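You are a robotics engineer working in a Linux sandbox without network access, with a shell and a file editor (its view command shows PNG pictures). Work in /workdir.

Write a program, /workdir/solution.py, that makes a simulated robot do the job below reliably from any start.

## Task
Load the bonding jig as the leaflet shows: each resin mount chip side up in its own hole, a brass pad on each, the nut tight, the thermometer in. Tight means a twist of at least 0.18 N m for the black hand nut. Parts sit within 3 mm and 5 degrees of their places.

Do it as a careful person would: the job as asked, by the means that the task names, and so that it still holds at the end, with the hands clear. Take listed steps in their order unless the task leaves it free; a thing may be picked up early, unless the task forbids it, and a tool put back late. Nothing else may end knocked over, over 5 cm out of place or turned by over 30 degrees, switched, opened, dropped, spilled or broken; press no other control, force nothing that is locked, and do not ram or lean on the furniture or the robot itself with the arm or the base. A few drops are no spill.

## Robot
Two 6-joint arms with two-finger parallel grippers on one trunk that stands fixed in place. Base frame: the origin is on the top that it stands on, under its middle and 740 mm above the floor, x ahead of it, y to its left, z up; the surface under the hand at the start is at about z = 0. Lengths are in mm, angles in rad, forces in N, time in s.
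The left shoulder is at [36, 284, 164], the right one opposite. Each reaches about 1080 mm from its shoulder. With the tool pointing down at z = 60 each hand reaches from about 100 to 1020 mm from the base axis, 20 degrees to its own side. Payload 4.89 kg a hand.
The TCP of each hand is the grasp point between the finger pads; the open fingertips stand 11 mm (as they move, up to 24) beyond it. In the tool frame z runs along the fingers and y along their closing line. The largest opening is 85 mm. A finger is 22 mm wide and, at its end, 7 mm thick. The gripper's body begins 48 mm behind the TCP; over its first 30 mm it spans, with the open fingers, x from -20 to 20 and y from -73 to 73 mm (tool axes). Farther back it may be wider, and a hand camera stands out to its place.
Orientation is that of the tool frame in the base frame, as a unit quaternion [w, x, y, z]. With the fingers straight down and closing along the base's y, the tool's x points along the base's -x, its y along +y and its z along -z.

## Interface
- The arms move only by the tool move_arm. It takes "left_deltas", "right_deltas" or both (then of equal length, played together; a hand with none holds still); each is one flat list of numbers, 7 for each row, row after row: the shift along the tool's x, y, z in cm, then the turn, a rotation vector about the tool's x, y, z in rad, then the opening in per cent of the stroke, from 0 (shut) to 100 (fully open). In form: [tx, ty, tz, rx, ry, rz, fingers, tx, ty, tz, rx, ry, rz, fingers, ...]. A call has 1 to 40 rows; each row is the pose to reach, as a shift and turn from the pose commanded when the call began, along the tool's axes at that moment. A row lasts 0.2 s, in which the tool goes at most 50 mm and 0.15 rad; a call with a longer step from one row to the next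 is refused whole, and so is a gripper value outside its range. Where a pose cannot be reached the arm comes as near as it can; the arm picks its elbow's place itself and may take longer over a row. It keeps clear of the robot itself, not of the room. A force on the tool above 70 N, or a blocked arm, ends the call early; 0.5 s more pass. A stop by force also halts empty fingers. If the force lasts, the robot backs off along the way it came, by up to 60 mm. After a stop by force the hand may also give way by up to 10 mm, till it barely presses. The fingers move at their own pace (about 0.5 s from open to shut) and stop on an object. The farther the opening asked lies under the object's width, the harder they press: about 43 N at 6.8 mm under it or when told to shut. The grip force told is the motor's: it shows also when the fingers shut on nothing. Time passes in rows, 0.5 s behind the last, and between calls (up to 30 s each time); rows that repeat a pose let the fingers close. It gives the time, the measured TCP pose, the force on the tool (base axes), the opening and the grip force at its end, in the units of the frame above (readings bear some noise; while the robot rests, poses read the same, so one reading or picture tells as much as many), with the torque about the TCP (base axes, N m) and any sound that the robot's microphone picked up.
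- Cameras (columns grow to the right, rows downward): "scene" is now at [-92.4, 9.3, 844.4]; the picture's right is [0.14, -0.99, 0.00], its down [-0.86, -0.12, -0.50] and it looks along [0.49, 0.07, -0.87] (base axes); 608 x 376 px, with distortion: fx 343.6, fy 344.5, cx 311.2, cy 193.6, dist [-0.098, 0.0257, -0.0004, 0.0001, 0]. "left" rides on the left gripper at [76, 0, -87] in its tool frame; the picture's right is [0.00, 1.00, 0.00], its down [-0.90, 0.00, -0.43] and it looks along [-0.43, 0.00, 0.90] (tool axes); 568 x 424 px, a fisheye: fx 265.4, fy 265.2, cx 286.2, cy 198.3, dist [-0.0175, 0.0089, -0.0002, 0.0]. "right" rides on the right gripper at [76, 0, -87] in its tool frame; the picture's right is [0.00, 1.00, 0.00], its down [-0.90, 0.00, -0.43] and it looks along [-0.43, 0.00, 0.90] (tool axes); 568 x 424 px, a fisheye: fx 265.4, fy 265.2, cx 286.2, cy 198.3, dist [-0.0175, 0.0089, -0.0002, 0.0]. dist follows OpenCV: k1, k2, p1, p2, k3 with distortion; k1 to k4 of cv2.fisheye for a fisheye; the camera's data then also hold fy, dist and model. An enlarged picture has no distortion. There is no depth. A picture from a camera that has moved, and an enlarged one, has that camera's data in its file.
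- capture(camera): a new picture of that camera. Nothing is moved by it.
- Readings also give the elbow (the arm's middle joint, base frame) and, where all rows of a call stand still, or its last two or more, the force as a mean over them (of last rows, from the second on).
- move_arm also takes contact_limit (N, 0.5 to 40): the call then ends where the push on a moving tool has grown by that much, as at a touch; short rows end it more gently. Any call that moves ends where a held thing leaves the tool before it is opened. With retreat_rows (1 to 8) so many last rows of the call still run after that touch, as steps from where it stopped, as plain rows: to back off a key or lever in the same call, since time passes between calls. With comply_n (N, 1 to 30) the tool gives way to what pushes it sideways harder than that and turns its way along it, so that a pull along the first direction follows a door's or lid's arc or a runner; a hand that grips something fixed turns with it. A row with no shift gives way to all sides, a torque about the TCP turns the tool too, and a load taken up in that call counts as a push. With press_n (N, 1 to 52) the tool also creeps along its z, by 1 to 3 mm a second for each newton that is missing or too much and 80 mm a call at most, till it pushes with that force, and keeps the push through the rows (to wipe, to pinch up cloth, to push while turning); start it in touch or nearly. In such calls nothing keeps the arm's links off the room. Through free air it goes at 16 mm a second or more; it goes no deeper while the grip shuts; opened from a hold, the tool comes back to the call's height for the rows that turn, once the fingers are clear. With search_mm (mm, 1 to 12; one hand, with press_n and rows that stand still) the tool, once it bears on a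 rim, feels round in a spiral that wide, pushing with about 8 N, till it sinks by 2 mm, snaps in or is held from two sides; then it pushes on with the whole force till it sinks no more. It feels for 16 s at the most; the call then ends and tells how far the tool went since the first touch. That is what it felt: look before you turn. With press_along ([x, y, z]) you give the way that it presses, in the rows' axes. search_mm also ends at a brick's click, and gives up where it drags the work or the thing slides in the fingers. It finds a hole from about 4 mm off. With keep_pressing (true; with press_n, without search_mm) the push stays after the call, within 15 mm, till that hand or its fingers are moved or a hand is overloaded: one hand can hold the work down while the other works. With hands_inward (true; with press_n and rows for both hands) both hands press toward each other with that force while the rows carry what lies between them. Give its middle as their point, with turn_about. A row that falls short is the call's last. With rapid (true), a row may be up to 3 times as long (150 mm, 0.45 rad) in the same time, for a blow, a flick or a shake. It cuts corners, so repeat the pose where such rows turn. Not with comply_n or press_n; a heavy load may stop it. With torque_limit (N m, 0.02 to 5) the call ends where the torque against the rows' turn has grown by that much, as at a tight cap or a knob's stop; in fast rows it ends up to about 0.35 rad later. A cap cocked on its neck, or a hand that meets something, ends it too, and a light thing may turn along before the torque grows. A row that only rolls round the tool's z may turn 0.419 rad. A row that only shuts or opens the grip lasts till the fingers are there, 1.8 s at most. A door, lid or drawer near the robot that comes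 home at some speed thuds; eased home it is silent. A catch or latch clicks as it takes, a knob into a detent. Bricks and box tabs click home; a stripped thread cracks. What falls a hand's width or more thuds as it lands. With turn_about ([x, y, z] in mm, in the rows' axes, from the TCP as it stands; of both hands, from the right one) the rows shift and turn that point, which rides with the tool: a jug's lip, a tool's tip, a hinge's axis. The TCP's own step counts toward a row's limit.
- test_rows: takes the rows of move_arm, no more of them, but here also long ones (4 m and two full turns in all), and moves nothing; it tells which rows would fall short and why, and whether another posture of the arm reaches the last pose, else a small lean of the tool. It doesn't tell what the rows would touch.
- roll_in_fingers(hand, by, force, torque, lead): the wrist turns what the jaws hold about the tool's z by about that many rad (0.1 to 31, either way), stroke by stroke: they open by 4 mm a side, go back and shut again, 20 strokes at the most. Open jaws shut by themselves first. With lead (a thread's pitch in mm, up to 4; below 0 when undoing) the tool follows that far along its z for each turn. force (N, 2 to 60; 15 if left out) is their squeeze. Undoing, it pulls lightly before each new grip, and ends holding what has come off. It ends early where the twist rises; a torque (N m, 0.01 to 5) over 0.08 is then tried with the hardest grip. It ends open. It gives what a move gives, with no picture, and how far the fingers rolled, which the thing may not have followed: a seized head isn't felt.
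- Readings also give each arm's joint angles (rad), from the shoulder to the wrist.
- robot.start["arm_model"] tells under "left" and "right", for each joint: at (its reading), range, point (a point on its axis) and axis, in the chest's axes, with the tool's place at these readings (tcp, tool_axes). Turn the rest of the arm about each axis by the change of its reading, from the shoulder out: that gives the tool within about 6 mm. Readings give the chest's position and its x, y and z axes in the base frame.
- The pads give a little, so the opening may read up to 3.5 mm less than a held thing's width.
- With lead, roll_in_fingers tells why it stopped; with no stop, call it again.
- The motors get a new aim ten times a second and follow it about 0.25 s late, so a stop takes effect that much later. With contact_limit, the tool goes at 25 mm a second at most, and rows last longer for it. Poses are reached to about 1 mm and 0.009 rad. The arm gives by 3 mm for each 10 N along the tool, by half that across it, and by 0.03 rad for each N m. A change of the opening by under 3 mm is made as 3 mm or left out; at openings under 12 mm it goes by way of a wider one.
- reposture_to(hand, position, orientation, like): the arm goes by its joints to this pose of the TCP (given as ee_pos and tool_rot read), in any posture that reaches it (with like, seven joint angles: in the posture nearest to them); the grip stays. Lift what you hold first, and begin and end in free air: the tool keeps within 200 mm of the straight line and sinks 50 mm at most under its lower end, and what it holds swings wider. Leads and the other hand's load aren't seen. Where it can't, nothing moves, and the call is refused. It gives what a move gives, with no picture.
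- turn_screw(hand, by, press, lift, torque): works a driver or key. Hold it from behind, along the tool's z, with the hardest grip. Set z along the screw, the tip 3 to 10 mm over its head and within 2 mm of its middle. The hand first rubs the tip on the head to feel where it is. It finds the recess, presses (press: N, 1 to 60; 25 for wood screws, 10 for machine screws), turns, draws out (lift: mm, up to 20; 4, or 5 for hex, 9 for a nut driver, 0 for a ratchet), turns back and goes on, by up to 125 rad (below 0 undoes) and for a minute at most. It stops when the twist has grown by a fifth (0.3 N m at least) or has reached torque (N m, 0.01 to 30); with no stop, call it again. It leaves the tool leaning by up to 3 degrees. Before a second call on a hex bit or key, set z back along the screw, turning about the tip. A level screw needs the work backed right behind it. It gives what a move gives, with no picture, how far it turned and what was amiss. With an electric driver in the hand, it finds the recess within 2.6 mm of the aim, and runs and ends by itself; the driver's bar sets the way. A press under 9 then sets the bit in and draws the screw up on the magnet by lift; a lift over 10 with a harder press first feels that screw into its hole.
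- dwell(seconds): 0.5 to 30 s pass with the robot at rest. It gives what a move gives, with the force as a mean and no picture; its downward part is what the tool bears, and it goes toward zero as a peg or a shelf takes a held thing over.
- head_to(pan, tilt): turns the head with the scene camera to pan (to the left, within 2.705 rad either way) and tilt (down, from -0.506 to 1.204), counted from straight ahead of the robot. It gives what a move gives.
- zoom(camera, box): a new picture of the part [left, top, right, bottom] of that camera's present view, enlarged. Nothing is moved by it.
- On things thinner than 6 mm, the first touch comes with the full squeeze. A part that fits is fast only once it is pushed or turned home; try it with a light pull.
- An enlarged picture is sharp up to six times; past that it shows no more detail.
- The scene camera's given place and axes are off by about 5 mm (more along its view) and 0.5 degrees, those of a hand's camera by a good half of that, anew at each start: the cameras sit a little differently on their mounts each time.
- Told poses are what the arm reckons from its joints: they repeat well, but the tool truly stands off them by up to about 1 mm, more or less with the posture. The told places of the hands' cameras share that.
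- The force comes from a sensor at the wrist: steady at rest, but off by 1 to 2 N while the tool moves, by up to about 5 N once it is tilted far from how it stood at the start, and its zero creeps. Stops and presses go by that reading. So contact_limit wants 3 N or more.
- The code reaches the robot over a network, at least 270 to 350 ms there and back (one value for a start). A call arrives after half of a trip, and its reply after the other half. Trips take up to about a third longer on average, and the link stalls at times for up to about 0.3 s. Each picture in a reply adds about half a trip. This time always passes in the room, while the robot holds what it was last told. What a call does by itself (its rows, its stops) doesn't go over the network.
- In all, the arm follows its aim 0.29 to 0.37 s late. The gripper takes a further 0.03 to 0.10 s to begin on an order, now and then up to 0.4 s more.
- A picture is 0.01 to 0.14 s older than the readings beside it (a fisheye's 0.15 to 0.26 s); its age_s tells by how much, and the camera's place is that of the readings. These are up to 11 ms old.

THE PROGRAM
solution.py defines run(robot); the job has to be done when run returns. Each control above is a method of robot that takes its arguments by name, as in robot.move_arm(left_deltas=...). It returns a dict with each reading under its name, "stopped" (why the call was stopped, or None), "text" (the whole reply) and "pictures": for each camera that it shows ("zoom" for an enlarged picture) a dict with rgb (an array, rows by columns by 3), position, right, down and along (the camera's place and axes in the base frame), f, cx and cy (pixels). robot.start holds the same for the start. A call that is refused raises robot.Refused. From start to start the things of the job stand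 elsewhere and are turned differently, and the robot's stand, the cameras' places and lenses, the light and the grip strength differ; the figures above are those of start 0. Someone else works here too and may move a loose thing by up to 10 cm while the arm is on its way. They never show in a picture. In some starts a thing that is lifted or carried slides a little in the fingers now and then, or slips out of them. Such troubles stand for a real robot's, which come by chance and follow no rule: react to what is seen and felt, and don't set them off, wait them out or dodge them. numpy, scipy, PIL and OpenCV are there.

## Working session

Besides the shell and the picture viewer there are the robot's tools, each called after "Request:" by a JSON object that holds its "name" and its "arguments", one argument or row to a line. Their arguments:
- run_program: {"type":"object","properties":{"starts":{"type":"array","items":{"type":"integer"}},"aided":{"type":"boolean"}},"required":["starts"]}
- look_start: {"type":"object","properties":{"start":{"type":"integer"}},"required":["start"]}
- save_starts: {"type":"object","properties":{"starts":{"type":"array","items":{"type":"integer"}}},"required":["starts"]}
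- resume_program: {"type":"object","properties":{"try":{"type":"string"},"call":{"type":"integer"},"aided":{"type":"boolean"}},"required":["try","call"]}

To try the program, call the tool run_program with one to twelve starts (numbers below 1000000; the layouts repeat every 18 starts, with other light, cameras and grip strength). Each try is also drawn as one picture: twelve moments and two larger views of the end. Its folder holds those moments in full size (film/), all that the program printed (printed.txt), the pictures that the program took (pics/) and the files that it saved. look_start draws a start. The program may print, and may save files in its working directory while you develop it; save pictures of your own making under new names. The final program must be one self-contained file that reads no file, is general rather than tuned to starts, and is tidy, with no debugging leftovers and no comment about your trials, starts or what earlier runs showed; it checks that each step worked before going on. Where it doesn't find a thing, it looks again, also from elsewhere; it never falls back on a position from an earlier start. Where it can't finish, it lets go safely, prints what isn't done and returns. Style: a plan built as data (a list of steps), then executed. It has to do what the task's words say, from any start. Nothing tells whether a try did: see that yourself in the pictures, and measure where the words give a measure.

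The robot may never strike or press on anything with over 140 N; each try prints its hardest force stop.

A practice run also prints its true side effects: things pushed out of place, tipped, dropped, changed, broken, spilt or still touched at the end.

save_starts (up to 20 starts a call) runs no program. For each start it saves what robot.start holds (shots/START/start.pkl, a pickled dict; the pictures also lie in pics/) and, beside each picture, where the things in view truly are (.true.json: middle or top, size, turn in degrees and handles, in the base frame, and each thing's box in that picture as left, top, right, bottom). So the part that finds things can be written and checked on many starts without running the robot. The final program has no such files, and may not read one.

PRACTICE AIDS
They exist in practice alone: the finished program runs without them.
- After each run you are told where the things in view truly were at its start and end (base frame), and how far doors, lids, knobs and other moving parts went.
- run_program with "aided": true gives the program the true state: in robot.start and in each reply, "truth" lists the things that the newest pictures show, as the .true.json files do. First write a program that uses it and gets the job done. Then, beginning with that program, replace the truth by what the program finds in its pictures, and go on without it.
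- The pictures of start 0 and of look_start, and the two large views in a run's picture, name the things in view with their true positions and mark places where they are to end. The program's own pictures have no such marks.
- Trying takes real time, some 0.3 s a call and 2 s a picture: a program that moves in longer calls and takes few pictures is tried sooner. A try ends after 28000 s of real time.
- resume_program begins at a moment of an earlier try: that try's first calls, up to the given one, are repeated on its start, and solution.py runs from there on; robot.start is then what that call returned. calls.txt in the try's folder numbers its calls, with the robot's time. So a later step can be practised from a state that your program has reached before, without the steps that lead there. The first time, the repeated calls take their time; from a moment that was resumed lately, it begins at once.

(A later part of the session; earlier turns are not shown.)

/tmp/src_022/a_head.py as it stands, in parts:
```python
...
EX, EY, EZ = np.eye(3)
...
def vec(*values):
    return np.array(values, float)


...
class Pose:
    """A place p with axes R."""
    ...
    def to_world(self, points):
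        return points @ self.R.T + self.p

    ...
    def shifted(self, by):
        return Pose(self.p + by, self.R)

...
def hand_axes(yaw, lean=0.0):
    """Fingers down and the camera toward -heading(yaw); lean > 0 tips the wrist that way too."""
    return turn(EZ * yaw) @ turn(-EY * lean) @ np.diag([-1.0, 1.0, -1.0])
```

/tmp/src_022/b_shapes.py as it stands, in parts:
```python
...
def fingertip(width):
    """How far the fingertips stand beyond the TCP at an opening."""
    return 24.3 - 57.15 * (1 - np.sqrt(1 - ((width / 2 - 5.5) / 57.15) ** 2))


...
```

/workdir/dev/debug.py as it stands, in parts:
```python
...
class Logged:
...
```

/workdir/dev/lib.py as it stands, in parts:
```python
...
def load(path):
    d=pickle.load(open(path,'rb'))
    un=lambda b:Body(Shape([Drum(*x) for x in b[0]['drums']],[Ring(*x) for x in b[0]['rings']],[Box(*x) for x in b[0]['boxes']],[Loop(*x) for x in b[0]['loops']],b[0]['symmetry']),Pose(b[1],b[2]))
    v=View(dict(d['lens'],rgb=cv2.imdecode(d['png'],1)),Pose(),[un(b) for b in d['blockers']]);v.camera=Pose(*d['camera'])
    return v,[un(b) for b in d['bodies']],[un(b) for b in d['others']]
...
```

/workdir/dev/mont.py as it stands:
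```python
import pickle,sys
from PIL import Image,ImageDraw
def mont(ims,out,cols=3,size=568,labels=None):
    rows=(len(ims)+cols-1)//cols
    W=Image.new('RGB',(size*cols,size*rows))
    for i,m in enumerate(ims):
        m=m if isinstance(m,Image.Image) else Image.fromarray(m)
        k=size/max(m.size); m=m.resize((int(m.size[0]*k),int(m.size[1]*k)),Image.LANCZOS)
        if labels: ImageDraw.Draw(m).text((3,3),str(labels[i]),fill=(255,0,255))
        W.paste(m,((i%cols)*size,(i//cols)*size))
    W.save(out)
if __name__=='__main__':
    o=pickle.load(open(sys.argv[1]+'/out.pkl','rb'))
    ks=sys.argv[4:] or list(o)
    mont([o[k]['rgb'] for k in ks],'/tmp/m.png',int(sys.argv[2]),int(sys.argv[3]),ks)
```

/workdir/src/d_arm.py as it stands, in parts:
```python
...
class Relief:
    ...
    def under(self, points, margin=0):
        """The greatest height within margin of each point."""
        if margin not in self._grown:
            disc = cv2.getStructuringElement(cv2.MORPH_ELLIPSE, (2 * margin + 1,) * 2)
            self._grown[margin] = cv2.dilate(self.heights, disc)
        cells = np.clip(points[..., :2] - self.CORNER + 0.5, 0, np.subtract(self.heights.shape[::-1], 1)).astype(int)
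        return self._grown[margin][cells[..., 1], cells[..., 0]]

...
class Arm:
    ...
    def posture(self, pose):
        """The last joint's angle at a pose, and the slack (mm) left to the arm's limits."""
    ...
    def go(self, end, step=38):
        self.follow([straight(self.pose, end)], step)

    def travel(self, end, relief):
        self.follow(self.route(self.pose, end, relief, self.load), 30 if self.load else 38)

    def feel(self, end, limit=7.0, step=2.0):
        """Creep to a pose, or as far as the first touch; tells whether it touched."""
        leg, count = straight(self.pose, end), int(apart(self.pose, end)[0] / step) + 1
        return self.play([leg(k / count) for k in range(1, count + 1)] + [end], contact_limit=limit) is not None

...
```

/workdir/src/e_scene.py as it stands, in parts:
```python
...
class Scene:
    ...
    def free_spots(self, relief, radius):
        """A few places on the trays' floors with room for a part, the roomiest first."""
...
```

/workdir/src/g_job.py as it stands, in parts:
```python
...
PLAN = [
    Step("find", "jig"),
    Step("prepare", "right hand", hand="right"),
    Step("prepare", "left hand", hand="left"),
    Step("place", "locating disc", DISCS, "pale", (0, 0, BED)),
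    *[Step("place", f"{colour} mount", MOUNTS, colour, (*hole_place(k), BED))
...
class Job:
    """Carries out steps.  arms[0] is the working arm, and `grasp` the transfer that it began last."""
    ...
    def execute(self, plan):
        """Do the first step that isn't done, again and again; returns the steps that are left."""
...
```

```bash
cd /workdir; cat src/b_shapes.py
```

```text
# ---------------------------------------------------------------------------------------------
# The kit.  A shape's origin is the middle of its underside, and its z axis points up.

Drum = namedtuple("Drum", "r lo hi chamfer x y drawn", defaults=(0.0, 0.0, 0.0, True))
Ring = namedtuple("Ring", "r z x y", defaults=(0.0, 0.0))
Box = namedtuple("Box", "lo hi")
Loop = namedtuple("Loop", "corners")

BASE_TOP = 20.0
BED = 21.0
POST_TOP = 116.0
PIN_AT = (-59.0, 0.0)
PIN_TOP = 41.0
WELL_AT = (68.0, -68.0)
WELL_TOP = 48.7
HOLE_CIRCLE = 48.0
HOLES = np.radians([210, 150, 90, 30, 330, 270])
TRAY_FLOOR = 8.0
TRAY_RIM = 11.0
THREAD_PITCH = 1.25
ROUND = 24


def hole_place(number):
    return HOLE_CIRCLE * heading(HOLES[number])[:2]


def rectangle(half_x, half_y, z):
    return Loop([(-half_x, -half_y, z), (half_x, -half_y, z), (half_x, half_y, z), (-half_x, half_y, z)])


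def polygon(r, sides, z):
    return Loop([r * heading(2 * np.pi * (k + 0.5) / sides) + EZ * z for k in range(sides)])


@dataclass(eq=False)
class Shape:
    """Solids and the further edges that show on them; it looks the same `symmetry` times a turn."""
    drums: list = field(default_factory=list)
    rings: list = field(default_factory=list)
    boxes: list = field(default_factory=list)
    loops: list = field(default_factory=list)
    symmetry: int = ROUND

    @cached_property
    def height(self):
        return max([d.hi for d in self.drums] + [b.hi[2] for b in self.boxes]
                   + [corner[2] for loop in self.loops for corner in loop.corners])

    @cached_property
    def radius(self):
        return max([np.hypot(d.x, d.y) + d.r for d in self.drums]
                   + [np.hypot(*corner[:2]) for loop in self.loops for corner in loop.corners])


BASE = Shape(
    drums=[Drum(4, BASE_TOP, POST_TOP, 1.2), Drum(3, BASE_TOP, PIN_TOP, 1.5, *PIN_AT),
           Drum(8.8, BASE_TOP, WELL_TOP, 0.3, *WELL_AT)],
    rings=[Ring(3, WELL_TOP, *WELL_AT)],
    boxes=[Box((-84.8, -84.8, 0), (84.8, 84.8, BASE_TOP))],
    loops=[rectangle(84.8, 84.8, BASE_TOP), rectangle(84.8, 84.8, 0)], symmetry=1)
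TRAY = Shape(
    boxes=[Box((-150, -135, 0), (150, 135, TRAY_FLOOR)),
           *[Box((x, -135, 0), (x + 3.3, 135, TRAY_RIM)) for x in (-150, 146.7)],
           *[Box((-150, y, 0), (150, y + 3.3, TRAY_RIM)) for y in (-135, 131.7)]],
    loops=[rectangle(150, 135, TRAY_RIM), rectangle(146.7, 131.7, TRAY_RIM), rectangle(150, 135, 0)], symmetry=2)
LEAFLET = Shape(loops=[Loop([(0, -207, 0), (0, 207, 0), (126, 207, 281), (126, -207, 281)])], symmetry=1)
LEAFLET_ROOM = Shape(boxes=[Box((126 * k / 14 - 8, -219, 0), (230, 219, 290 * (k + 1) / 14)) for k in range(14)])
HOLDER = Shape(drums=[Drum(8, 0, 29)], rings=[Ring(3.2, 29)])
DISC = Shape(
    drums=[Drum(69, 0, 9.2), Drum(12.9, 9.2, 26)],
    rings=[Ring(15.5, 9.2, *hole_place(k)) for k in range(6)] + [Ring(3.7, 9.2, *PIN_AT), Ring(4.6, 26)], symmetry=1)
MOUNT = Shape(drums=[Drum(15, 0, 20, 0.8)])
PAD = Shape(drums=[Drum(18.3, 0, 12.8, 0.4), Drum(7, 12.8, 29, 1.8)], rings=[Ring(15.5, 0)])
PLATE = Shape(
    drums=[Drum(62, 0, 8), Drum(15, 8, 22)],
    rings=[Ring(8.75, 8, *hole_place(k)) for k in range(6)] + [Ring(4.9, 22)], symmetry=6)
SLEEVE = Shape(drums=[Drum(12, 0, 16)], rings=[Ring(4.7, 0), Ring(4.7, 16)])
WASHER = Shape(drums=[Drum(13.8, 0, 5)], rings=[Ring(5.2, 0), Ring(5.2, 5)])
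NUT = Shape(drums=[Drum(13, 0, 5), Drum(18.35, 5, 16, drawn=False)], rings=[Ring(4.3, 0), Ring(4.3, 16)],
            loops=[polygon(19, 12, 16), polygon(19, 12, 5)], symmetry=12)
THERMOMETER = Shape(drums=[Drum(2.6, 0, 27.3), Drum(13.5, 27.3, 39.3, 0.8), Drum(12.05, 38.4, 39.4)])


def fingertip(width):
    """How far the fingertips stand beyond the TCP at an opening."""
    return 24.3 - 57.15 * (1 - np.sqrt(1 - ((width / 2 - 5.5) / 57.15) ** 2))


@lru_cache(maxsize=None)
def gripper(width):
    """The hand at an opening, as boxes in the tool frame; the first four are the fingers."""
    tip, inner = fingertip(width), width / 2
    halves = [((-11, inner, tip - 38), (11, inner + 7, tip)),
              ((-7.5, inner + 7, tip - 42), (7.5, inner + 13.5, tip - 6)),
              ((-14, inner - 1, tip - 60), (14, inner + 32, tip - 38))]
    boxes = []
    for lo, hi in halves:
        boxes += [Box(lo, hi), Box((lo[0], -hi[1], lo[2]), (hi[0], -lo[1], hi[2]))]
    links = max(68, inner + 34)
    boxes += [Box((-20, 12, -95), (20, links, tip - 60)), Box((-20, -links, -95), (20, -12, tip - 60)),
              Box((-20, -42, -100), (20, 42, -48)), Box((-38, -38, -200), (38, 38, -97)),
              Box((-57, -22, -124), (-30, 22, -83)), Box((38, -17, -130), (97, 17, -83)),
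              Box((-60, -60, -300), (60, 60, -185))]
    return Shape(boxes=boxes)


Body = namedtuple("Body", "shape pose")


def middle_of(body):
    return body.pose.to_world(EZ * body.shape.height / 2)


def flipped(body):
    """The pose in which a body takes up the same room the other way up."""
    return body.pose @ Pose(EZ * body.shape.height, turn(EY * np.pi))


def joined(bodies):
    """Upright bodies as one shape."""
    whole = Shape(symmetry=1)
    for shape, pose in bodies:
        for drum in shape.drums:
            x, y, z = pose.to_world(vec(drum.x, drum.y, 0))
            whole.drums.append(drum._replace(x=x, y=y, lo=drum.lo + z, hi=drum.hi + z))
        for ring in shape.rings:
            x, y, z = pose.to_world(vec(ring.x, ring.y, ring.z))
            whole.rings.append(Ring(ring.r, z, x, y))
        whole.boxes += [Box(lo + pose.p, hi + pose.p) for lo, hi in shape.boxes]
        whole.loops += [Loop(pose.to_world(np.array(loop.corners))) for loop in shape.loops]
    return whole


def box_points(box, spacing):
    ticks = [np.linspace(lo, hi, int(np.ceil((hi - lo) / spacing)) + 1) for lo, hi in zip(*box)]
    return np.stack(np.meshgrid(*ticks), -1).reshape(-1, 3)


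def drum_points(drum, spacing):
    """Points on both faces of a drum."""
    return np.array([(drum.x + r * np.cos(a), drum.y + r * np.sin(a), z) for z in (drum.lo, drum.hi)
                     for r in np.arange(drum.r, 0, -spacing)
                     for a in np.linspace(0, 2 * np.pi, max(24, int(6 * r / spacing)), endpoint=False)])


def solids(bodies):
    """The corner points of each convex piece of some bodies."""
    return [pose.to_world(points) for shape, pose in bodies for points in
            [drum_points(drum, drum.r) for drum in shape.drums] + [box_points(box, 1e3) for box in shape.boxes]]


@lru_cache(maxsize=None)
def part_points(shape):
    return np.vstack([drum_points(drum, 7) for drum in shape.drums])


@lru_cache(maxsize=None)
def hand_points(width):
    """Points all through the fingers, and through the rest of the hand."""
    boxes = gripper(width).boxes
    return np.vstack([box_points(b, 3.7) for b in boxes[:4]]), np.vstack([box_points(b, 14) for b in boxes[4:]])


def within(body, points):
    """Which points lie in or on a part."""
    x, y, z = body.pose.to_local(points).T
    return np.any([(np.hypot(x, y) < drum.r) & (z > drum.lo - 3) & (z < drum.hi + 3) for drum in body.shape.drums], 0)


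def edges_of(shape, eye, spacing):
    """Points on a shape's edges and outlines as seen from eye (its own frame), with their tangents."""
    points, tangents = [np.zeros((0, 3))], [np.zeros((0, 3))]

    def add_circle(r, z, x, y):
        a = np.linspace(0, 2 * np.pi, int(np.clip(2 * np.pi * r / spacing, 16, 160)), endpoint=False)
        points.append(np.c_[x + r * np.cos(a), y + r * np.sin(a), np.full(len(a), z)])
        tangents.append(np.c_[-np.sin(a), np.cos(a), 0 * a])

    def add_line(a, b):
        count = int(np.clip(np.linalg.norm(b - a) / spacing, 2, 60))
        points.append(a + (b - a) * ((np.arange(count) + 0.5) / count)[:, None])
        tangents.append(np.tile(unit(b - a), (count, 1)))

    for r, lo, hi, chamfer, x, y, _ in (drum for drum in shape.drums if drum.drawn):
        add_circle(r, lo, x, y)
        add_circle(r, hi - chamfer, x, y)
        if chamfer > 0.6:
            add_circle(r - chamfer, hi, x, y)
        distance = np.hypot(eye[0] - x, eye[1] - y)
        if distance > r:
            for side in (-1, 1):
                at = vec(x, y, 0) + r * heading(np.arctan2(eye[1] - y, eye[0] - x) + side * np.arccos(r / distance))
                add_line(at + EZ * lo, at + EZ * (hi - chamfer))
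    for ring in shape.rings:
        add_circle(*ring)
    for loop in shape.loops:
        corners = np.array(loop.corners, float)
        for a, b in zip(corners, np.roll(corners, -1, 0)):
            add_line(a, b)
    return np.vstack(points), np.vstack(tangents)


def hidden_by(body, points, eye, grow):
    """Which points a body, grown by that much, hides from the eye."""
    start = body.pose.to_local(points)
    way = body.pose.to_local(eye) - start
    way[np.abs(way) < 1e-9] = 1e-9
    hidden = np.zeros(len(points), bool)
    for r, lo, hi, chamfer, x, y, _ in body.shape.drums:
        across = start[:, :2] - (x, y)
        a, b = (way[:, :2] ** 2).sum(1), (across * way[:, :2]).sum(1)
        for radius, top in {(r, hi - chamfer), (r - chamfer, hi)}:
            square = b * b - a * ((across ** 2).sum(1) - (radius + grow) ** 2)
            root = np.sqrt(np.maximum(square, 0))
            t0, t1 = (lo - grow - start[:, 2]) / way[:, 2], (top + grow - start[:, 2]) / way[:, 2]
            enter = np.maximum(np.maximum((-b - root) / a, np.minimum(t0, t1)), 0)
            leave = np.minimum(np.minimum((-b + root) / a, np.maximum(t0, t1)), 0.8)
            hidden |= (square > 0) & (enter < leave)
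    for lo, hi in body.shape.boxes:
        t0, t1 = (np.subtract(lo, grow) - start) / way, (np.add(hi, grow) - start) / way
        hidden |= np.maximum(np.minimum(t0, t1).max(1), 0) < np.minimum(np.maximum(t0, t1).min(1), 0.8)
    return hidden
```

```bash
cd /workdir; sed -n '330,340p' runs/022_start61/calls.txt | cut -c1-420; echo; sed -n '358,366p' runs/022_start47/calls.txt | cut -c1-420; cat dev/debug.py | head -80; cat dev/m.py
```

```text
330 642.5 s zoom
331 643.8 s test_rows
332 645.4 s move_arm
333 647.1 s move_arm
334 650.4 s move_arm
335 652.0 s move_arm
336 653.8 s move_arm
337 655.6 s move_arm
338 657.3 s move_arm
339 660.3 s move_arm
340 660.7 s zoom

358 672.6 s zoom
359 674.0 s test_rows
360 675.6 s move_arm
361 677.4 s move_arm
362 680.9 s move_arm
363 682.4 s move_arm
364 684.4 s move_arm
365 685.9 s move_arm
366 687.6 s move_arm


import time as _time, pickle as _pickle, os as _os
_LOG = open("log.txt", "w")
_STATE = dict(n=0, t=0.0, t0=_time.time(), truth=None)


def _fmt(v):
    if isinstance(v, np.ndarray):
        return "[" + ",".join("%.2f" % x if abs(x - round(x)) > 1e-9 else "%d" % x for x in v.ravel()) + "]"
    if isinstance(v, (float, np.floating)):
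        return "%.3f" % v
    if isinstance(v, (list, tuple)):
        return "(" + " ".join(_fmt(x) for x in v) + ")"
    return str(v)


def note(*a):
    _LOG.write("%4d %6.1f %4d " % (_STATE.get("calls", 0), _STATE["t"], _time.time() - _STATE["t0"]) + " ".join(_fmt(v) for v in a) + "\n")
    _LOG.flush()


def show(name, view, bodies, others=(), **more):
    _STATE["n"] += 1
    im = view.rgb.copy()
    for b in bodies:
        for u in view.project(b.pose.to_world(view.outline(b, others)[0])):
            cv2.circle(im, (int(u[0] * 16), int(u[1] * 16)), 10, (0, 255, 0), -1, cv2.LINE_AA, 4)
    _os.makedirs("dbg", exist_ok=True)
    stem = "dbg/%03d_%s" % (_STATE["n"], name)
    cv2.imwrite(stem + ".jpg", im[..., ::-1], [cv2.IMWRITE_JPEG_QUALITY, 90])
    pack = lambda b: (dict(drums=[tuple(d) for d in b.shape.drums], rings=[tuple(d) for d in b.shape.rings], boxes=[tuple(d) for d in b.shape.boxes], loops=[tuple(d) for d in b.shape.loops], symmetry=b.shape.symmetry), b.pose.p, b.pose.R)
    lens = {k: v for k, v in view.lens.items() if k != "rgb"}
    _pickle.dump(dict(lens=lens, png=cv2.imencode(".png", view.rgb)[1], camera=(view.camera.p, view.camera.R), blockers=[pack(b) for b in view.blockers], bodies=[pack(b) for b in bodies], others=[pack(b) for b in others], more=more), open(stem + ".pkl", "wb"))
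    note("      pic", stem)


class Logged:
    def __init__(self, robot):
        self._r, self.start, self.Refused = robot, robot.start, robot.Refused

    def __getattr__(self, name):
        def call(**kw):
            reply = getattr(self._r, name)(**kw)
            _STATE["calls"] = _STATE.get("calls", 0) + 1
            _STATE["t"] = reply.get("t", _STATE["t"])
            if reply.get("stopped") and "contact_limit" not in kw:
                note("   STOPPED", name, reply["stopped"])
            extra = {k: v for k, v in reply.items() if "sound" in k or "heard" in k or "microphone" in k}
            if extra:
                note("   SOUND", extra)
            if "search_mm" in kw:
                note("   SEARCH", reply["stopped"], reply["text"][-300:].replace("\n", " | "))
            if name == "test_rows" and "short" in reply["text"]:
                note("   ", reply["text"][-200:])
            return reply
        return call


def finish():
    note("finished")


def dump(job):
    sc, pr = job.scene, lambda p: (p.p, p.R)
    start = job.robot.start
    slim = {k: v for k, v in start.items() if k not in ("pictures", "truth", "text")}
    slim["pictures"] = {h: dict(start["pictures"][h], rgb=np.zeros(start["pictures"][h]["rgb"].shape[:2] + (0,))) for h in HANDS}
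    state = dict(start=slim, jig=pr(sc.jig), leaflet=pr(sc.leaflet), trays=[pr(t) for t in sc.trays],
                 seated={n: pr(b.pose) for n, b in sc.seated.items()},
                 loose=[(KINDS.index(s.kind), pr(s.pose), s.quality, s.likeness) for s in sc.loose],
                 arms=[(a.name, pr(a.mount_error)) for a in job.arms], calls=_STATE.get("calls", 0), done=[PLAN.index(s) for s in job.done])
    _os.makedirs("state", exist_ok=True)
    _pickle.dump(state, open("state/%02d_%d.pkl" % (len(job.done), state["calls"]), "wb"))


def restore(robot, state):
    now = robot.start
    robot = Logged(robot)
    robot.start = state["start"]
"""python dev/m.py RUN cols size name... : montage of debug pictures."""
import sys,glob,cv2
sys.path.insert(0,'/workdir/dev')
from mont import mont
run=glob.glob(f'/workdir/runs/{sys.argv[1]}*')[0]
fs=[f for n in sys.argv[4:] for f in sorted(glob.glob(f'{run}/dbg/{n}*.jpg'))]
mont([cv2.imread(f)[...,::-1].copy() for f in fs],'/tmp/m.png',int(sys.argv[2]),int(sys.argv[3]),[f.split('/')[-1] for f in fs])
```

```bash
cd /workdir; python - <<'E'
import sys,cv2
sys.path.insert(0,'dev')
from mont import mont
fs=['runs/022_start61/dbg/112_examine.jpg','runs/022_start61/dbg/125_examine.jpg','runs/022_start47/dbg/130_examine.jpg','runs/022_start47/dbg/131_identify.jpg']
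mont([cv2.imread(f)[...,::-1].copy() for f in fs],'/tmp/m.png',2,500,[f[5:] for f in fs])
E
grep -n "grip" runs/022_start47/log.txt | tail -6; grep -h -B3 "grip 2[78]" runs/0{16,18,21}*/log.txt | grep -E "transfer.*27.8|grip 2[78]" | cut -c1-150 | head -40
```

```text
524: 328  610.1  943 grip 30.000 [-0.42,0.30,-0.00] [0.60,-0.70,-0.60]
537: 345  642.6 1002 grip 24.100 [0.11,0.10,-0.13] [0.30,-0.20,0.10]
551: 364  684.4 1058 grip 0.000 [0.42,0.12,1.42] [0.60,0,0.10]
594: 384  720.4 1111 grip 27.600 [0.31,0.19,-1.19] [1.10,0.90,1.10]
607: 401  753.6 1166 grip 36.400 [0.07,-0.36,-0.14] [0.70,0.20,-0.30]
629: 430  971.5 1917 grip 26.800 [-0.08,0.02,0.06] [0.40,0,0.50]
 328  634.5 1024 grip 28.100 [0.41,-0.05,-0.18] [0.30,0,-0.30]
 330  632.9 1038 grip 27.600 [0.48,-0.11,-0.88] [0.10,-1.30,-0.50]
 320  619.8  993 grip 28.100 [-0.33,0.22,-0.38] [0.20,-0.10,1]
 361  705.8 1134 grip 27.500 [0.50,0.77,0.12] [-0.80,0.20,1.60]
 374  729.0 1164 grip 27.900 [0.46,0.35,0.02] [0.20,-0.10,-0.10]
 442  869.5 1309 transfer right cost 0.420 hold 0 27.800 lean 0.000 0.000 tilt 0.000 0.000 [340,19,88]
 447  881.1 1323 grip 28.100 [0.33,-0.06,-0.68] [0.40,0.90,1.20]
 357  689.3 1055 transfer right cost 0.678 hold 0 27.800 lean 0.000 0.000 tilt 0.000 0.000 [339,120,88]
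 362  701.3 1069 grip 28.000 [0.48,-0.15,-1.18] [0.70,0.70,-1.90]
 326  620.4  952 transfer left cost 3.712 hold 0 27.800 lean 0.550 0.550 tilt 0.000 0.000 [390,170,88]
 331  632.8  964 grip 27.600 [0.27,0.27,0.16] [2.40,-0.40,1.20]
 328  627.8  948 transfer right cost 0.668 hold 0 27.800 lean 0.000 0.000 tilt 0.000 0.000 [390,70,88]
 333  639.3  960 grip 28.000 [0.02,-0.00,0.02] [-0.90,0,0.60]
 444  821.2 1261 transfer right cost 2.738 hold 0 27.800 lean 0.550 0.550 tilt 0.000 0.000 [341,-31,88]
 449  834.0 1275 grip 27.500 [0.17,0.55,-0.44] [0,-1.10,1.30]
```

View /tmp/m.png

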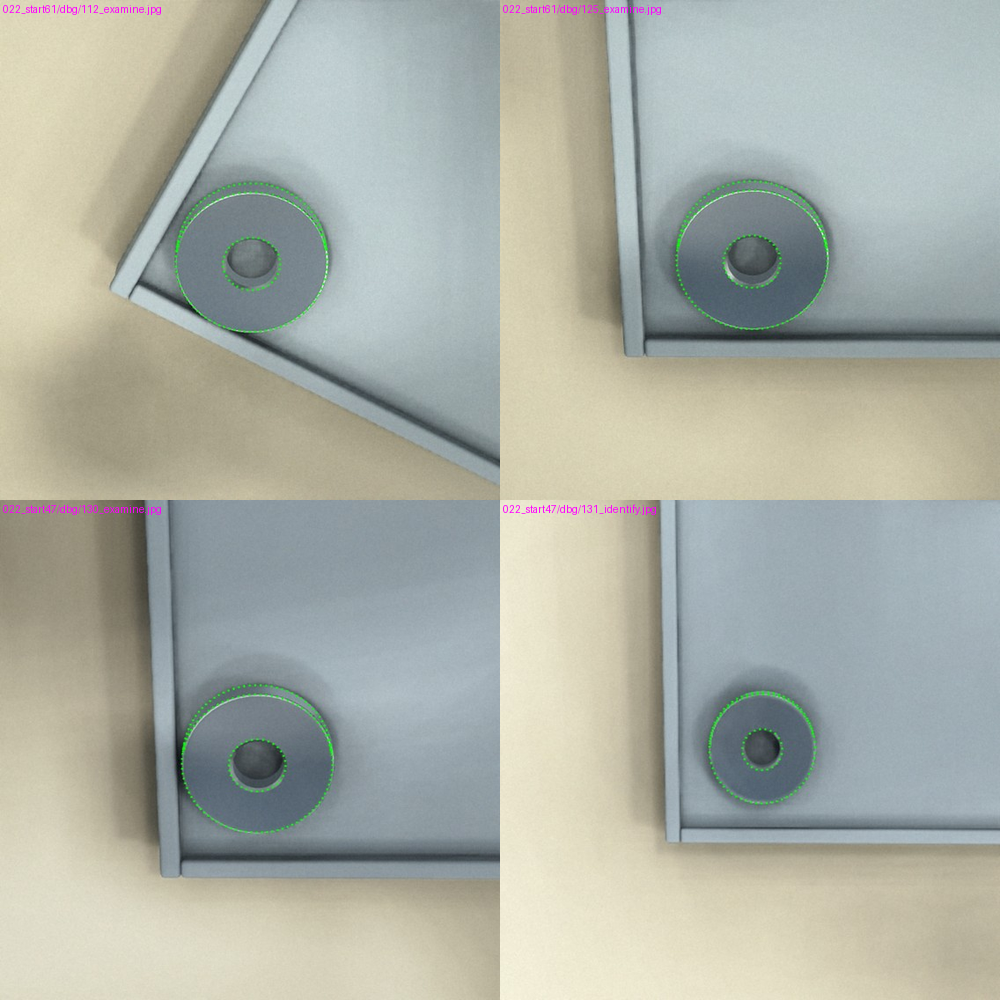

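```bash
cd /workdir; ls shots | head -30 | tr '\n' ' '; python - <<'E'
import json,glob
seen=set()
for f in glob.glob('/workdir/shots/*/**/*.true.json',recursive=True)+glob.glob('/workdir/pics/*.true.json'):
    d=json.load(open(f))
    items=d if isinstance(d,list) else d.get('things',d)
    for t in (items if isinstance(items,list) else items.values()):
        n=t.get('name','') if isinstance(t,dict) else ''
        if n not in seen:
            seen.add(n); print({k:v for k,v in t.items() if k!='box'})
E
grep -h "grip" runs/0{13,14,15,16,18,19,20,21,22}*/log.txt | awk '$5>27 && $5<28.6' | cut -c1-100
```

```text
0 1 10 11 12 13 14 15 16 17 2 3 4 5 6 7 8 9 {'name': 'bonding jig base', 'centre': [340.0, 70.0, 58.0], 'size': [170.0, 170.0, 116.0], 'yaw': -90.0, 'tilt': 0, 'foot_top_z': [0.0, 116.0]}
{'name': 'white locating disc', 'centre': [414.0, 379.0, 21.0], 'size': [138.0, 138.0, 26.0], 'yaw': -13.0, 'tilt': 0, 'foot_top_z': [8.0, 34.0]}
{'name': 'red resin mount', 'centre': [237.0, 320.0, 18.0], 'size': [30.0, 30.0, 20.0], 'yaw': -90.0, 'tilt': 0, 'foot_top_z': [8.0, 28.0]}
{'name': 'black resin mount', 'centre': [294.0, 434.0, 18.0], 'size': [30.0, 30.0, 20.0], 'yaw': 7.0, 'tilt': 0, 'foot_top_z': [8.0, 28.0]}
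{'name': 'yellow resin mount', 'centre': [237.0, 245.0, 18.0], 'size': [30.0, 30.0, 20.0], 'yaw': -90.0, 'tilt': 0, 'foot_top_z': [8.0, 28.0]}
{'name': 'green resin mount', 'centre': [210.0, 385.0, 18.0], 'size': [30.0, 30.0, 20.0], 'yaw': -162.0, 'tilt': 0, 'foot_top_z': [8.0, 28.0]}
{'name': 'orange resin mount', 'centre': [286.0, 334.0, 18.0], 'size': [30.0, 30.0, 20.0], 'yaw': -112.0, 'tilt': 0, 'foot_top_z': [8.0, 28.0]}
{'name': 'blue resin mount', 'centre': [214.0, 445.0, 20.0], 'size': [30.0, 30.0, 20.0], 'yaw': 75.0, 'tilt': 9, 'foot_top_z': [7.0, 33.0]}
{'name': 'brass pressure pad', 'centre': [304.0, -105.0, 23.0], 'size': [37.0, 37.0, 29.0], 'yaw': -90.0, 'tilt': 0, 'foot_top_z': [8.0, 37.0]}
{'name': 'pressure plate', 'centre': [415.0, -118.0, 19.0], 'size': [124.0, 124.0, 22.0], 'yaw': -90.0, 'tilt': 0, 'foot_top_z': [8.0, 30.0]}
{'name': 'red buffer sleeve', 'centre': [344.0, -298.0, 16.0], 'size': [24.0, 24.0, 16.0], 'yaw': 171.0, 'tilt': 0, 'foot_top_z': [8.0, 24.0]}
{'name': 'thick washer', 'centre': [465.0, -246.0, 11.0], 'size': [28.0, 28.0, 5.0], 'yaw': -17.0, 'tilt': 0, 'foot_top_z': [8.0, 13.0]}
{'name': 'dial thermometer', 'centre': [405.0, 280.0, 30.0], 'size': [27.0, 27.0, 39.0], 'yaw': -90.0, 'tilt': 0, 'foot_top_z': [10.0, 49.0]}
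{'name': 'black hand nut', 'centre': [363.0, -232.0, 16.0], 'size': [38.0, 38.0, 16.0], 'yaw': 17.0, 'tilt': 0, 'foot_top_z': [8.0, 24.0]}
 319  585.1  936 grip 28.000 [0.15,0.01,-0.38] [-0.60,0.20,0.50]
 327  639.1 1021 grip 28.100 [0.52,0.25,-0.58] [-0.30,0.50,0.40]
 377  718.7 1109 grip 27.900 [-0.12,-0.10,-1.08] [-0.10,-0.40,0.70]
 328  634.5 1024 grip 28.100 [0.41,-0.05,-0.18] [0.30,0,-0.30]
 330  632.9 1038 grip 27.600 [0.48,-0.11,-0.88] [0.10,-1.30,-0.50]
 320  619.8  993 grip 28.100 [-0.33,0.22,-0.38] [0.20,-0.10,1]
 361  705.8 1134 grip 27.500 [0.50,0.77,0.12] [-0.80,0.20,1.60]
 374  729.0 1164 grip 27.900 [0.46,0.35,0.02] [0.20,-0.10,-0.10]
 447  881.1 1323 grip 28.100 [0.33,-0.06,-0.68] [0.40,0.90,1.20]
 538 1132.0 1821 grip 27.600 [0.34,0.33,-1.08] [-0.40,0.30,-1.60]
 663 1410.0 2183 grip 28.100 [0.09,-0.35,-0.78] [-0.40,0.90,-0.30]
 693 1492.2 2281 grip 28.100 [0.09,-0.18,0.02] [-0.90,-0.10,0.10]
 724 1568.1 2382 grip 28.100 [0.16,-0.26,-0.18] [-1,-0.60,0.40]
 653 1459.1 2211 grip 28.100 [0.30,-0.28,-0.58] [0.50,-0.70,0.50]
 685 1535.1 2309 grip 27.600 [0.30,0.28,-0.88] [0.40,0.20,0.40]
 709 1578.7 2369 grip 27.600 [-0.53,0.01,-0.88] [0.20,0.40,-0.60]
 744 1674.5 2495 grip 27.600 [0.54,-0.15,-0.68] [-0.10,0.30,-0.40]
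 362  701.3 1069 grip 28.000 [0.48,-0.15,-1.18] [0.70,0.70,-1.90]
 331  632.8  964 grip 27.600 [0.27,0.27,0.16] [2.40,-0.40,1.20]
 333  639.3  960 grip 28.000 [0.02,-0.00,0.02] [-0.90,0,0.60]
 449  834.0 1275 grip 27.500 [0.17,0.55,-0.44] [0,-1.10,1.30]
 351  670.2 1009 grip 27.900 [-0.17,0.08,-0.38] [0,0,0.40]
 361  740.2 1207 grip 28.200 [0.44,0.35,-0.18] [-0.30,-0.20,0.10]
 384  720.4 1111 grip 27.600 [0.31,0.19,-1.19] [1.10,0.90,1.10]
 360  699.6 1062 grip 27.600 [-0.07,0.40,0.02] [-1,1.40,0.50]
 373  723.7 1092 grip 28.100 [0.10,0.40,-0.58] [-0.70,1.30,0.50]
```

```bash
cd /workdir; cat dev/x_survey.py dev/build.py; cat src/e_scene.py
```

```text
def run(robot):
    robot = Logged(robot)
    job = Job(robot)
    job.execute(PLAN[:3])
    print(len(job.scene.loose), Counter(KINDS.index(s.kind) for s in job.scene.loose).most_common())
import glob,sys,re
final='final' in sys.argv
parts=[open(f).read() for f in sorted(glob.glob('/workdir/src/*.py'))]
s=''.join(parts)
if final: s=''.join(l for l in s.splitlines(True) if not l.rstrip().endswith('# dbg'))
else:
    s+=open('/workdir/dev/debug.py').read()
    for a in sys.argv[1:]: s+='\n'+open(a).read()
compile(s,'solution.py','exec')
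open('/workdir/solution.py','w').write(s);print(len(s.splitlines()),'lines')


# ---------------------------------------------------------------------------------------------
# What is known about the table

@dataclass(eq=False)
class Kind:
    """A sort of part.

    tilts: how it may lie when it does not stand, in degrees.  width: across the grip.
    depths: how low on it the fingertips may go, the best first.
    play: how far above its seat it may be let go.  sides: from how many it can be gripped.
    lying: its tilt when it lies on its side.
    """
    shape: Shape
    colours: tuple
    tilts: tuple = ()
    width: float = 0.0
    depths: tuple = ()
    play: float = 0.0
    sides: int = ROUND
    lying: float = np.pi / 2

    @cached_property
    def attitudes(self):
        counts = [round(32 * np.sin(np.radians(tilt))) for tilt in self.tilts]
        return [tipped(2 * np.pi * k / count, np.radians(tilt))
                for tilt, count in zip(self.tilts, counts) for k in range(count)]


def tipped(yaw, tilt):
    """Axes whose z is tipped toward heading(yaw), with y level."""
    return turn(EZ * yaw) @ turn(EY * tilt)


DISCS = Kind(DISC, ("pale",), (12, 28), 25.8, (10.8,))
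PLATES = Kind(PLATE, ("pale",), (12, 28), 30, (9.6,))
MOUNTS = Kind(MOUNT, ("blue", "orange", "green", "yellow", "black", "red"), (25, 55, 90), 30, (6.5, 11), play=3.5)
PADS = Kind(PAD, ("brass",), (25, 55, 90, 128), 14, (14.4,), lying=2.22)
SLEEVES = Kind(SLEEVE, ("red",), (25, 90), 24, (3.8, 8))
WASHERS = Kind(WASHER, ("pale",), (25,), 27.8, (0.9, 3.4))
NUTS = Kind(NUT, ("black",), (25, 45, 90, 155), 36.7, (3.8, 8), play=1.5, sides=NUT.symmetry)
THERMOMETERS = Kind(THERMOMETER, ("pale",), (68, 90), 27, (22, 25, 27.5, 30), lying=1.19)
HOLDERS = Kind(HOLDER, ("black",))
LARGE_KINDS = (DISCS, PLATES)
SMALL_KINDS = (MOUNTS, PADS, SLEEVES, WASHERS, NUTS, THERMOMETERS, HOLDERS)
KINDS = LARGE_KINDS + SMALL_KINDS  # dbg
SURVEY_REACH = 235
FAIR_SIGHTING, CLEAR_SIGHTING = 0.47, 0.65


@dataclass(eq=False)
class Sighting:
    """A loose part as last seen."""
    kind: Kind
    pose: Pose
    quality: float
    likeness: dict

    @property
    def body(self):
        return Body(self.kind.shape, self.pose)

    @property
    def middle(self):
        return middle_of(self.body)

    @property
    def colour(self):
        return max(self.kind.colours, key=self.likeness.get)

    @property
    def merit(self):
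        return self.quality * (0.75 + 0.25 * self.likeness[self.colour]) - 0.04 * (self.pose.tilt > 0.3)


def resting(shape, axes, place):
    """The pose with these axes whose middle is over a place and whose lowest point is level with it."""
    middle = axes[:, 2] * shape.height / 2
    return Pose(place - middle * (1, 1, 0) - EZ * (part_points(shape) @ axes[2]).min(), axes)


def settled(body, floor, lying=np.pi / 2):
    """The pose to which a body tips when it is let go on a floor: square on a face, or on its side."""
    axis = body.pose.axis
    final = np.sin(lying) * unit(axis * (1, 1, 0)) + np.cos(lying) * EZ if abs(axis[2]) < 0.7 else np.sign(axis[2]) * EZ
    return resting(body.shape, swing(axis, final) @ body.pose.R, vec(*middle_of(body)[:2], floor))


@dataclass
class Site:
    """A picture, the bodies that may hide a part in it, what a part may rest on, and the jig's own edges."""
    view: View
    others: list
    ground: Relief
    known_edges: np.ndarray

    def levelled(self, shape, fit):
        """The fit of a part that stands square on the ground, if that is about as good as a free one."""
        view, pose = self.view, fit.pose
        points = pose.to_world(part_points(shape))
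        level = settled(Body(shape, pose), np.median(self.ground.under(points)))
        top, level_top = (p.to_world(EZ * shape.height * (p.axis[2] > 0)) for p in (pose, level))
        if abs(pose.axis[2]) < 0.9 or abs(top[2] - level_top[2]) > 14:
            return None
        level = locate(view, shape, [level.shifted(view.at_height(top, level_top[2]) - level_top)], 3, self.others)
        flat = self.ground.under(points, 3).max() == self.ground.under(points).min()
        return level if level.count and level.quality > fit.quality - (0.3 if flat else 0.08) else None

    def credit(self, shape, fit):
        """A fit's quality, less what speaks against it: little in sight, a missing hole, the jig's own edges."""
        view, body = self.view, Body(shape, fit.pose)
        in_sight = fit.count / len(Eye(view.lens, view.camera).outline(body)[0])
        in_sight *= view.shows(fit.pose.to_world(part_points(shape))).mean()
        holes = fit_at(view, Body(Shape(rings=shape.rings), fit.pose), [*self.others, body])
        borrowed = sample(self.known_edges, view.project(fit.pose.to_world(view.outline(body, self.others)[0]))).mean()
        shares = np.minimum((0.4 + in_sight, 0.55 + holes.quality if holes.count else 1, 1.35 - borrowed), 1)
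        return min(fit.quality, fit.weakest + 0.15) * shares.prod()

    def measure(self, kind, guess, reach=2):
        """A part's exact pose near a guess."""
        view, shape = self.view, kind.shape
        free = locate(view, shape, spun(shape, guess), reach, self.others, FREE)
        if not free.count:
            return Sighting(kind, guess, 0.0, dict.fromkeys(kind.colours, 0.0))
        fit = self.levelled(shape, free) or free
        pose, quality = fit.pose, self.credit(shape, fit)
        if fit is free:
            points = pose.to_world(part_points(shape))
            sunk = np.percentile(self.ground.under(points) - points[:, 2], 98)
            quality -= 0.012 * max(0, abs(sunk) - 6)
            if abs(sunk) < 6:
                pose = Pose(view.at_height(pose.p, pose.p[2] + sunk), pose.R)
        if kind is MOUNTS:
            if pose.axis @ (view.camera.p - middle_of(Body(shape, pose))) < 0:
                pose = flipped(Body(shape, pose))
            pose = pose if view.chip_shows(pose) else flipped(Body(shape, pose))
        elif kind in (SLEEVES, WASHERS) and pose.tilt > np.pi / 2:
            pose = flipped(Body(shape, pose))
        if shape.symmetry == ROUND and 0.3 < pose.tilt < 2.8:
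            pose = Pose(pose.p, tipped(np.arctan2(pose.axis[1], pose.axis[0]), pose.tilt))
        return Sighting(kind, pose, quality, view.likeness(Body(shape, fit.pose), self.others))


class Scene:
    """Where the jig, its seated parts, the trays, the leaflet and the loose parts are."""

    def __init__(self):
        self.jig = self.leaflet = None
        self.seated, self.trays, self.loose = {}, [], []

    def stack(self, without=None):
        """The seated parts as one body."""
        return Body(joined(body for name, body in self.seated.items() if name != without), self.jig)

    def assembly(self):
        return Body(joined([Body(BASE, Pose()), *self.seated.values()]), self.jig)

    def supports(self):
        return [self.assembly()] + [Body(TRAY, pose) for pose in self.trays]

    def leaflet_face(self):
        """A body that covers the leaflet's print, but not the table at its foot."""
        return Body(LEAFLET_ROOM, self.leaflet @ Pose(16 * EX))

    def relief(self, without=None):
        loose = [seen.body for seen in self.loose if seen is not without]
        return Relief(self.supports() + loose + [Body(LEAFLET_ROOM, self.leaflet)])

    def site(self, view, point):
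        """A picture of the place round a point, with what is known to be there."""
        bodies = [seen.body for seen in self.loose] + [self.assembly()]
        return Site(view, [body for body in bodies if level_distance(body.pose.p, point) < 70 + body.shape.radius],
                    Relief(self.supports() + [seen.body for seen in self.loose if seen.kind in LARGE_KINDS]),
                    view.traced([self.assembly()]))

    def sighting(self, kind, colour, near):
        """The nearest of the clearest sightings of such a part."""
        return min((seen for seen in self.loose if seen.kind is kind and seen.colour == colour), default=None,
                   key=lambda seen: level_distance(seen.middle, near) - 5e3 * min(seen.merit, CLEAR_SIGHTING))

    def find_jig_and_leaflet(self, view):
        """A first, rough look from the head; tells whether both were seen."""
        places = [place for place in tiles((420, 0), 280, 420, 70) if view.shows(place, 20)]
        fits = locate_all(view, BASE, [upright(p, yaw) for p in places for yaw in np.radians(range(-45, 45, 10))], 50)
        fits = [fit for fit in fits if fit.quality > 0.4 and view.likeness(Body(BASE, fit.pose))["black"] > 0.5]
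        if not fits:
            return False
        places = tiles(fits[0].pose.p + 200 * EX, 70, 210, 70)
        leaflet = locate(view, LEAFLET, [upright(p, yaw) for p in places for yaw in np.arange(-5, 6) * 0.07], 50)
        note("scene", fits[0].pose.p, fits[0].quality, leaflet.pose.p, leaflet.pose.yaw, leaflet.quality)  # dbg
        if leaflet.quality > 0.3:
            self.jig, self.leaflet = fits[0].pose, leaflet.pose
        return leaflet.quality > 0.3

    def find_tray(self, view, middle):
        guesses = [upright(p, yaw) for p in tiles(middle, 90, 90, 90) for yaw in np.arange(-6, 7) * 0.05]
        fits = locate_all(view, TRAY, guesses, 65) + [refine(view, Body(TRAY, pose)) for pose in self.trays]
        tray = max(fits, key=lambda fit: (fit.quality - 0.3) * fit.count)
        if tray.quality > 0.45 and tray.count > 100:
            self.trays = [pose for pose in self.trays if level_distance(pose.p, tray.pose.p) > 200] + [tray.pose]

    def survey(self, look, middle, faintest):
        """Note the tray and the loose parts round a point.  look(point, radius) gives a View."""
        def in_sight(points):
            hidden = np.any([hidden_by(body, points, wide.camera.p, 5) for body in wide.blockers], axis=0)
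            return wide.shows(points, 15) & (np.abs(points - middle)[:, :2].max(1) < SURVEY_REACH) & ~hidden

        def places(pitch):
            points = tiles(middle, SURVEY_REACH, SURVEY_REACH, pitch)
            points[:, 2] = ground.under(points)
            return points[(points[:, 2] < 100) & in_sight(points)]

        wide = look(middle, SURVEY_REACH)
        self.find_tray(wide, middle)
        wide.blockers.append(self.leaflet_face())
        self.loose = [seen for seen in self.loose if not in_sight(seen.middle[None])[0]]
        ground = Relief(self.supports())
        for kind in LARGE_KINDS:
            shape = kind.shape
            if all(body.shape is not shape for body in [*self.seated.values(), *(seen.body for seen in self.loose)]):
                guesses = [upright(p) for p in places(1.2 * shape.radius)]
                for fit in locate_all(wide, shape, guesses, 0.87 * shape.radius, spread=FREE, keep=2):
                    spot = middle_of(Body(shape, fit.pose))
                    if fit.quality > 0.33 and self.identify(look, spot, [kind]):
                        break
        on_jig = level_distance(middle, self.jig.p) < 170
        known = [] if on_jig else [self.assembly()]
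        spots, jig_edges = places(4) + 10 * EZ, cv2.dilate(wide.traced([self.assembly()]), None)
        for _ in range(56 if on_jig else 40):
            clutter = wide.clutter(spots, known + [seen.body for seen in self.loose], jig_edges)
            spot = spots[clutter.argmax()]
            if clutter.max() < faintest:
                break
            note("spot", spot, clutter.max())  # dbg
            if not self.identify(look, spot, SMALL_KINDS):
                known.append(Body(MOUNT, Pose(spot - 10 * EZ)))
        show("survey", wide, [seen.body for seen in self.loose] + [Body(TRAY, t) for t in self.trays])  # dbg

    def identify(self, look, spot, kinds):
        """Add the likeliest new part near a spot; tells whether there was one."""
        for reach in (30, 8):
            view = look(spot, kinds[0].shape.radius + 45)
            seen = self.likeliest(view, spot, reach, kinds)
            show("identify", view, [seen.body] if seen else [], spot=spot, reach=reach)  # dbg
            if not seen or seen.merit < 0.35:
                return False
            if level_distance(view.at_height(seen.middle, spot[2]), spot) < 15 and seen.merit > CLEAR_SIGHTING:
                break
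            spot = seen.middle
        if seen.merit > FAIR_SIGHTING:
            self.loose.append(seen)
        return seen in self.loose

    def likeliest(self, view, spot, reach, kinds):
        """The new part that best explains a picture near a spot, whichever way it lies."""
        coarse, site = view.shrunk(0.7, spot), self.site(view, spot)
        coarse.edges[coarse.covered_by([self.leaflet_face()])] = 0
        floor = vec(*spot[:2], site.ground.under(spot))
        standing = [(kind, [np.eye(3)]) for kind in kinds]
        standing += [(kind, [tipped(0, np.pi)]) for kind in kinds if kind in (PADS, NUTS, THERMOMETERS)]
        found = []
        for ways in (standing, [(kind, kind.attitudes) for kind in kinds if kind.tilts]):
            for kind, attitudes in ways:
                guesses = [Body(kind.shape, resting(kind.shape, axes, floor)) for axes in attitudes]
                guesses = [body.pose.shifted(view.at_height(spot, middle_of(body)[2]) - middle_of(body))
                           for body in guesses]
                fits = locate_all(coarse, kind.shape, guesses, reach, site.others, FREE, keep=2 + len(guesses) // 20)
                found += filter(self.is_new, [site.measure(kind, fit.pose) for fit in fits[:2] if fit.quality > 0.33])
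            if any(seen.merit > CLEAR_SIGHTING for seen in found):
                break
        note("   identify", [(KINDS.index(s.kind), round(np.degrees(s.pose.tilt)), round(s.merit, 2)) for s in sorted(found, key=lambda s: -s.merit)[:4]])  # dbg
        return max(found, key=lambda seen: seen.merit, default=None)

    def is_new(self, seen):
        """Whether a sighting takes up room of its own, apart from the parts that are known already."""
        bodies = [other.body for other in self.loose if {other.kind, seen.kind} != {HOLDERS, THERMOMETERS}]
        bodies += [Body(shape, self.jig @ pose) for shape, pose in self.seated.values() if shape is seen.kind.shape]
        points = seen.pose.to_world(part_points(seen.kind.shape))
        return all(within(body, points).mean() < 0.12 for body in bodies)

    def keep_likeliest(self, counts):
        """Forget the poorest sightings of a kind of which more were seen than there are."""
        ranked = sorted(self.loose, key=lambda seen: -seen.merit)
        self.loose = [seen for kind, count in counts.items() for seen in [s for s in ranked if s.kind is kind][:count]]

    def examine(self, view, seen):
        """Measure a part again, closely; tells whether it is still there."""
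        self.loose.remove(seen)
        again = self.site(view, seen.middle).measure(seen.kind, seen.pose, reach=14)
        note("examine", again.pose.p, again.pose.p - seen.pose.p, np.degrees(again.pose.tilt), again.quality, again.colour)  # dbg
        show("examine", view, [again.body], guess=(seen.pose.p, seen.pose.R))  # dbg
        if again.quality < 0.42 or again.likeness[seen.colour] < 0.3 * again.likeness[again.colour]:
            return False
        seen.pose, seen.quality = again.pose, max(seen.quality, again.quality)
        self.loose.append(seen)
        return True

    def confirm(self, view, name, kind, colour):
        """Whether a picture shows a part where it is noted as seated."""
        shape, seat = kind.shape, self.jig @ self.seated[name].pose
        others = [Body(BASE, self.jig), self.stack(without=name)]
        fit = locate(view, shape, spun(shape, seat) if shape is NUT else [seat], 3, others, (2, 2, 3, 0.1, 0.1, 0.1))
        off = fit.pose.p - seat.p
        note("confirm", off, np.degrees(fit.pose.tilt), fit.quality, fit.count)  # dbg
        show("confirm", view, [Body(shape, fit.pose)], others)  # dbg
        crooked = fit.pose.tilt > (0.13 if kind is WASHERS else 0.055)
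        if fit.quality < 0.35 or np.hypot(*off[:2]) > 2.8 or abs(off[2]) > 2.5 or crooked:
            return False
        if kind is MOUNTS:
            likeness = view.likeness(Body(shape, fit.pose), others)
            return view.chip_shows(fit.pose) and likeness[colour] > 0.3 * max(likeness[c] for c in kind.colours)
        return True

    def free_spots(self, relief, radius):
        """A few places on the trays' floors with room for a part, the roomiest first."""
        room = cv2.distanceTransform(np.uint8(relief.heights <= TRAY_RIM), cv2.DIST_L2, 5)
        inset = max(radius + 12, 45)
        spots = np.array([pose.to_world(p + EZ * TRAY_FLOOR) for pose in self.trays
                          for p in tiles((0, 0), 150 - inset, 135 - inset, 10)]).reshape(-1, 3)
        rooms, best = sample(room, spots[:, :2] - relief.CORNER)[:, 0], []
        for k in np.argsort(-np.minimum(rooms, 100) + 0.05 * np.linalg.norm(spots - self.jig.p, axis=1)):
            if rooms[k] > radius + 3 and all(level_distance(spots[k], other) > 90 for other in best):
                best.append(spots[k])
        if not best:
            raise Trouble("there is no free place on the trays")
        return best[:3]

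    def strays(self):
        """The loose parts that lie on the jig, the highest first."""
        found = [seen for seen in self.loose
                 if level_distance(seen.middle, self.jig.p) < 70 + seen.kind.shape.radius and seen.middle[2] > BED]
        return sorted(found, key=lambda seen: -seen.middle[2])
```

```bash
cd /workdir; cat > dev/x_rim.py <<'E'
def run(robot):
    robot = Logged(robot)
    job = Job(robot)
    job.execute(PLAN[:2])
    arm, scene = job.arm, job.scene
    tray = scene.trays[0]
    relief = scene.relief()
    arm.opening = 0
    spots = [("floor", job.scene.free_spots(relief, 20)[0])]
    for name, cands in (("x+", [(148.4, y) for y in (0, 40, -40, 80, -80)]), ("x-", [(-148.4, y) for y in (0, 40, -40, 80, -80)]),
                        ("y+", [(x, 133.4) for x in (0, 40, -40, 80, -80)]), ("y-", [(x, -133.4) for x in (0, 40, -40, 80, -80)])):
        for c in cands:
            p = tray.to_world(vec(*c, 0))
            if relief.under(p, 22) < 12 and arm.posture(Pose(p + 35 * EZ, hand_axes(0)))[1] > 0:
                spots += [(name, p), (name + " floor", tray.to_world(vec(*c, 0) * 0.85))][:1 + (relief.under(tray.to_world(vec(*c, 0) * 0.85), 16) < 12)]
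                break
    for name, p in spots:
        pose = Pose((*p[:2], 8 + fingertip(0)), hand_axes(0))
        try:
            arm.travel(pose.shifted(EZ * 20), relief)
            t = arm.feel(pose.shifted(-4 * EZ), limit=5, step=1.2)
            print(name, p.round(), t, "tip z %.2f" % (arm.pose.p[2] - fingertip(0)), arm.force)
            arm.go(pose.shifted(EZ * 60))
        except Trouble as e:
            print(name, e)
E
python dev/build.py dev/x_rim.py
```

```text
1958 lines
```

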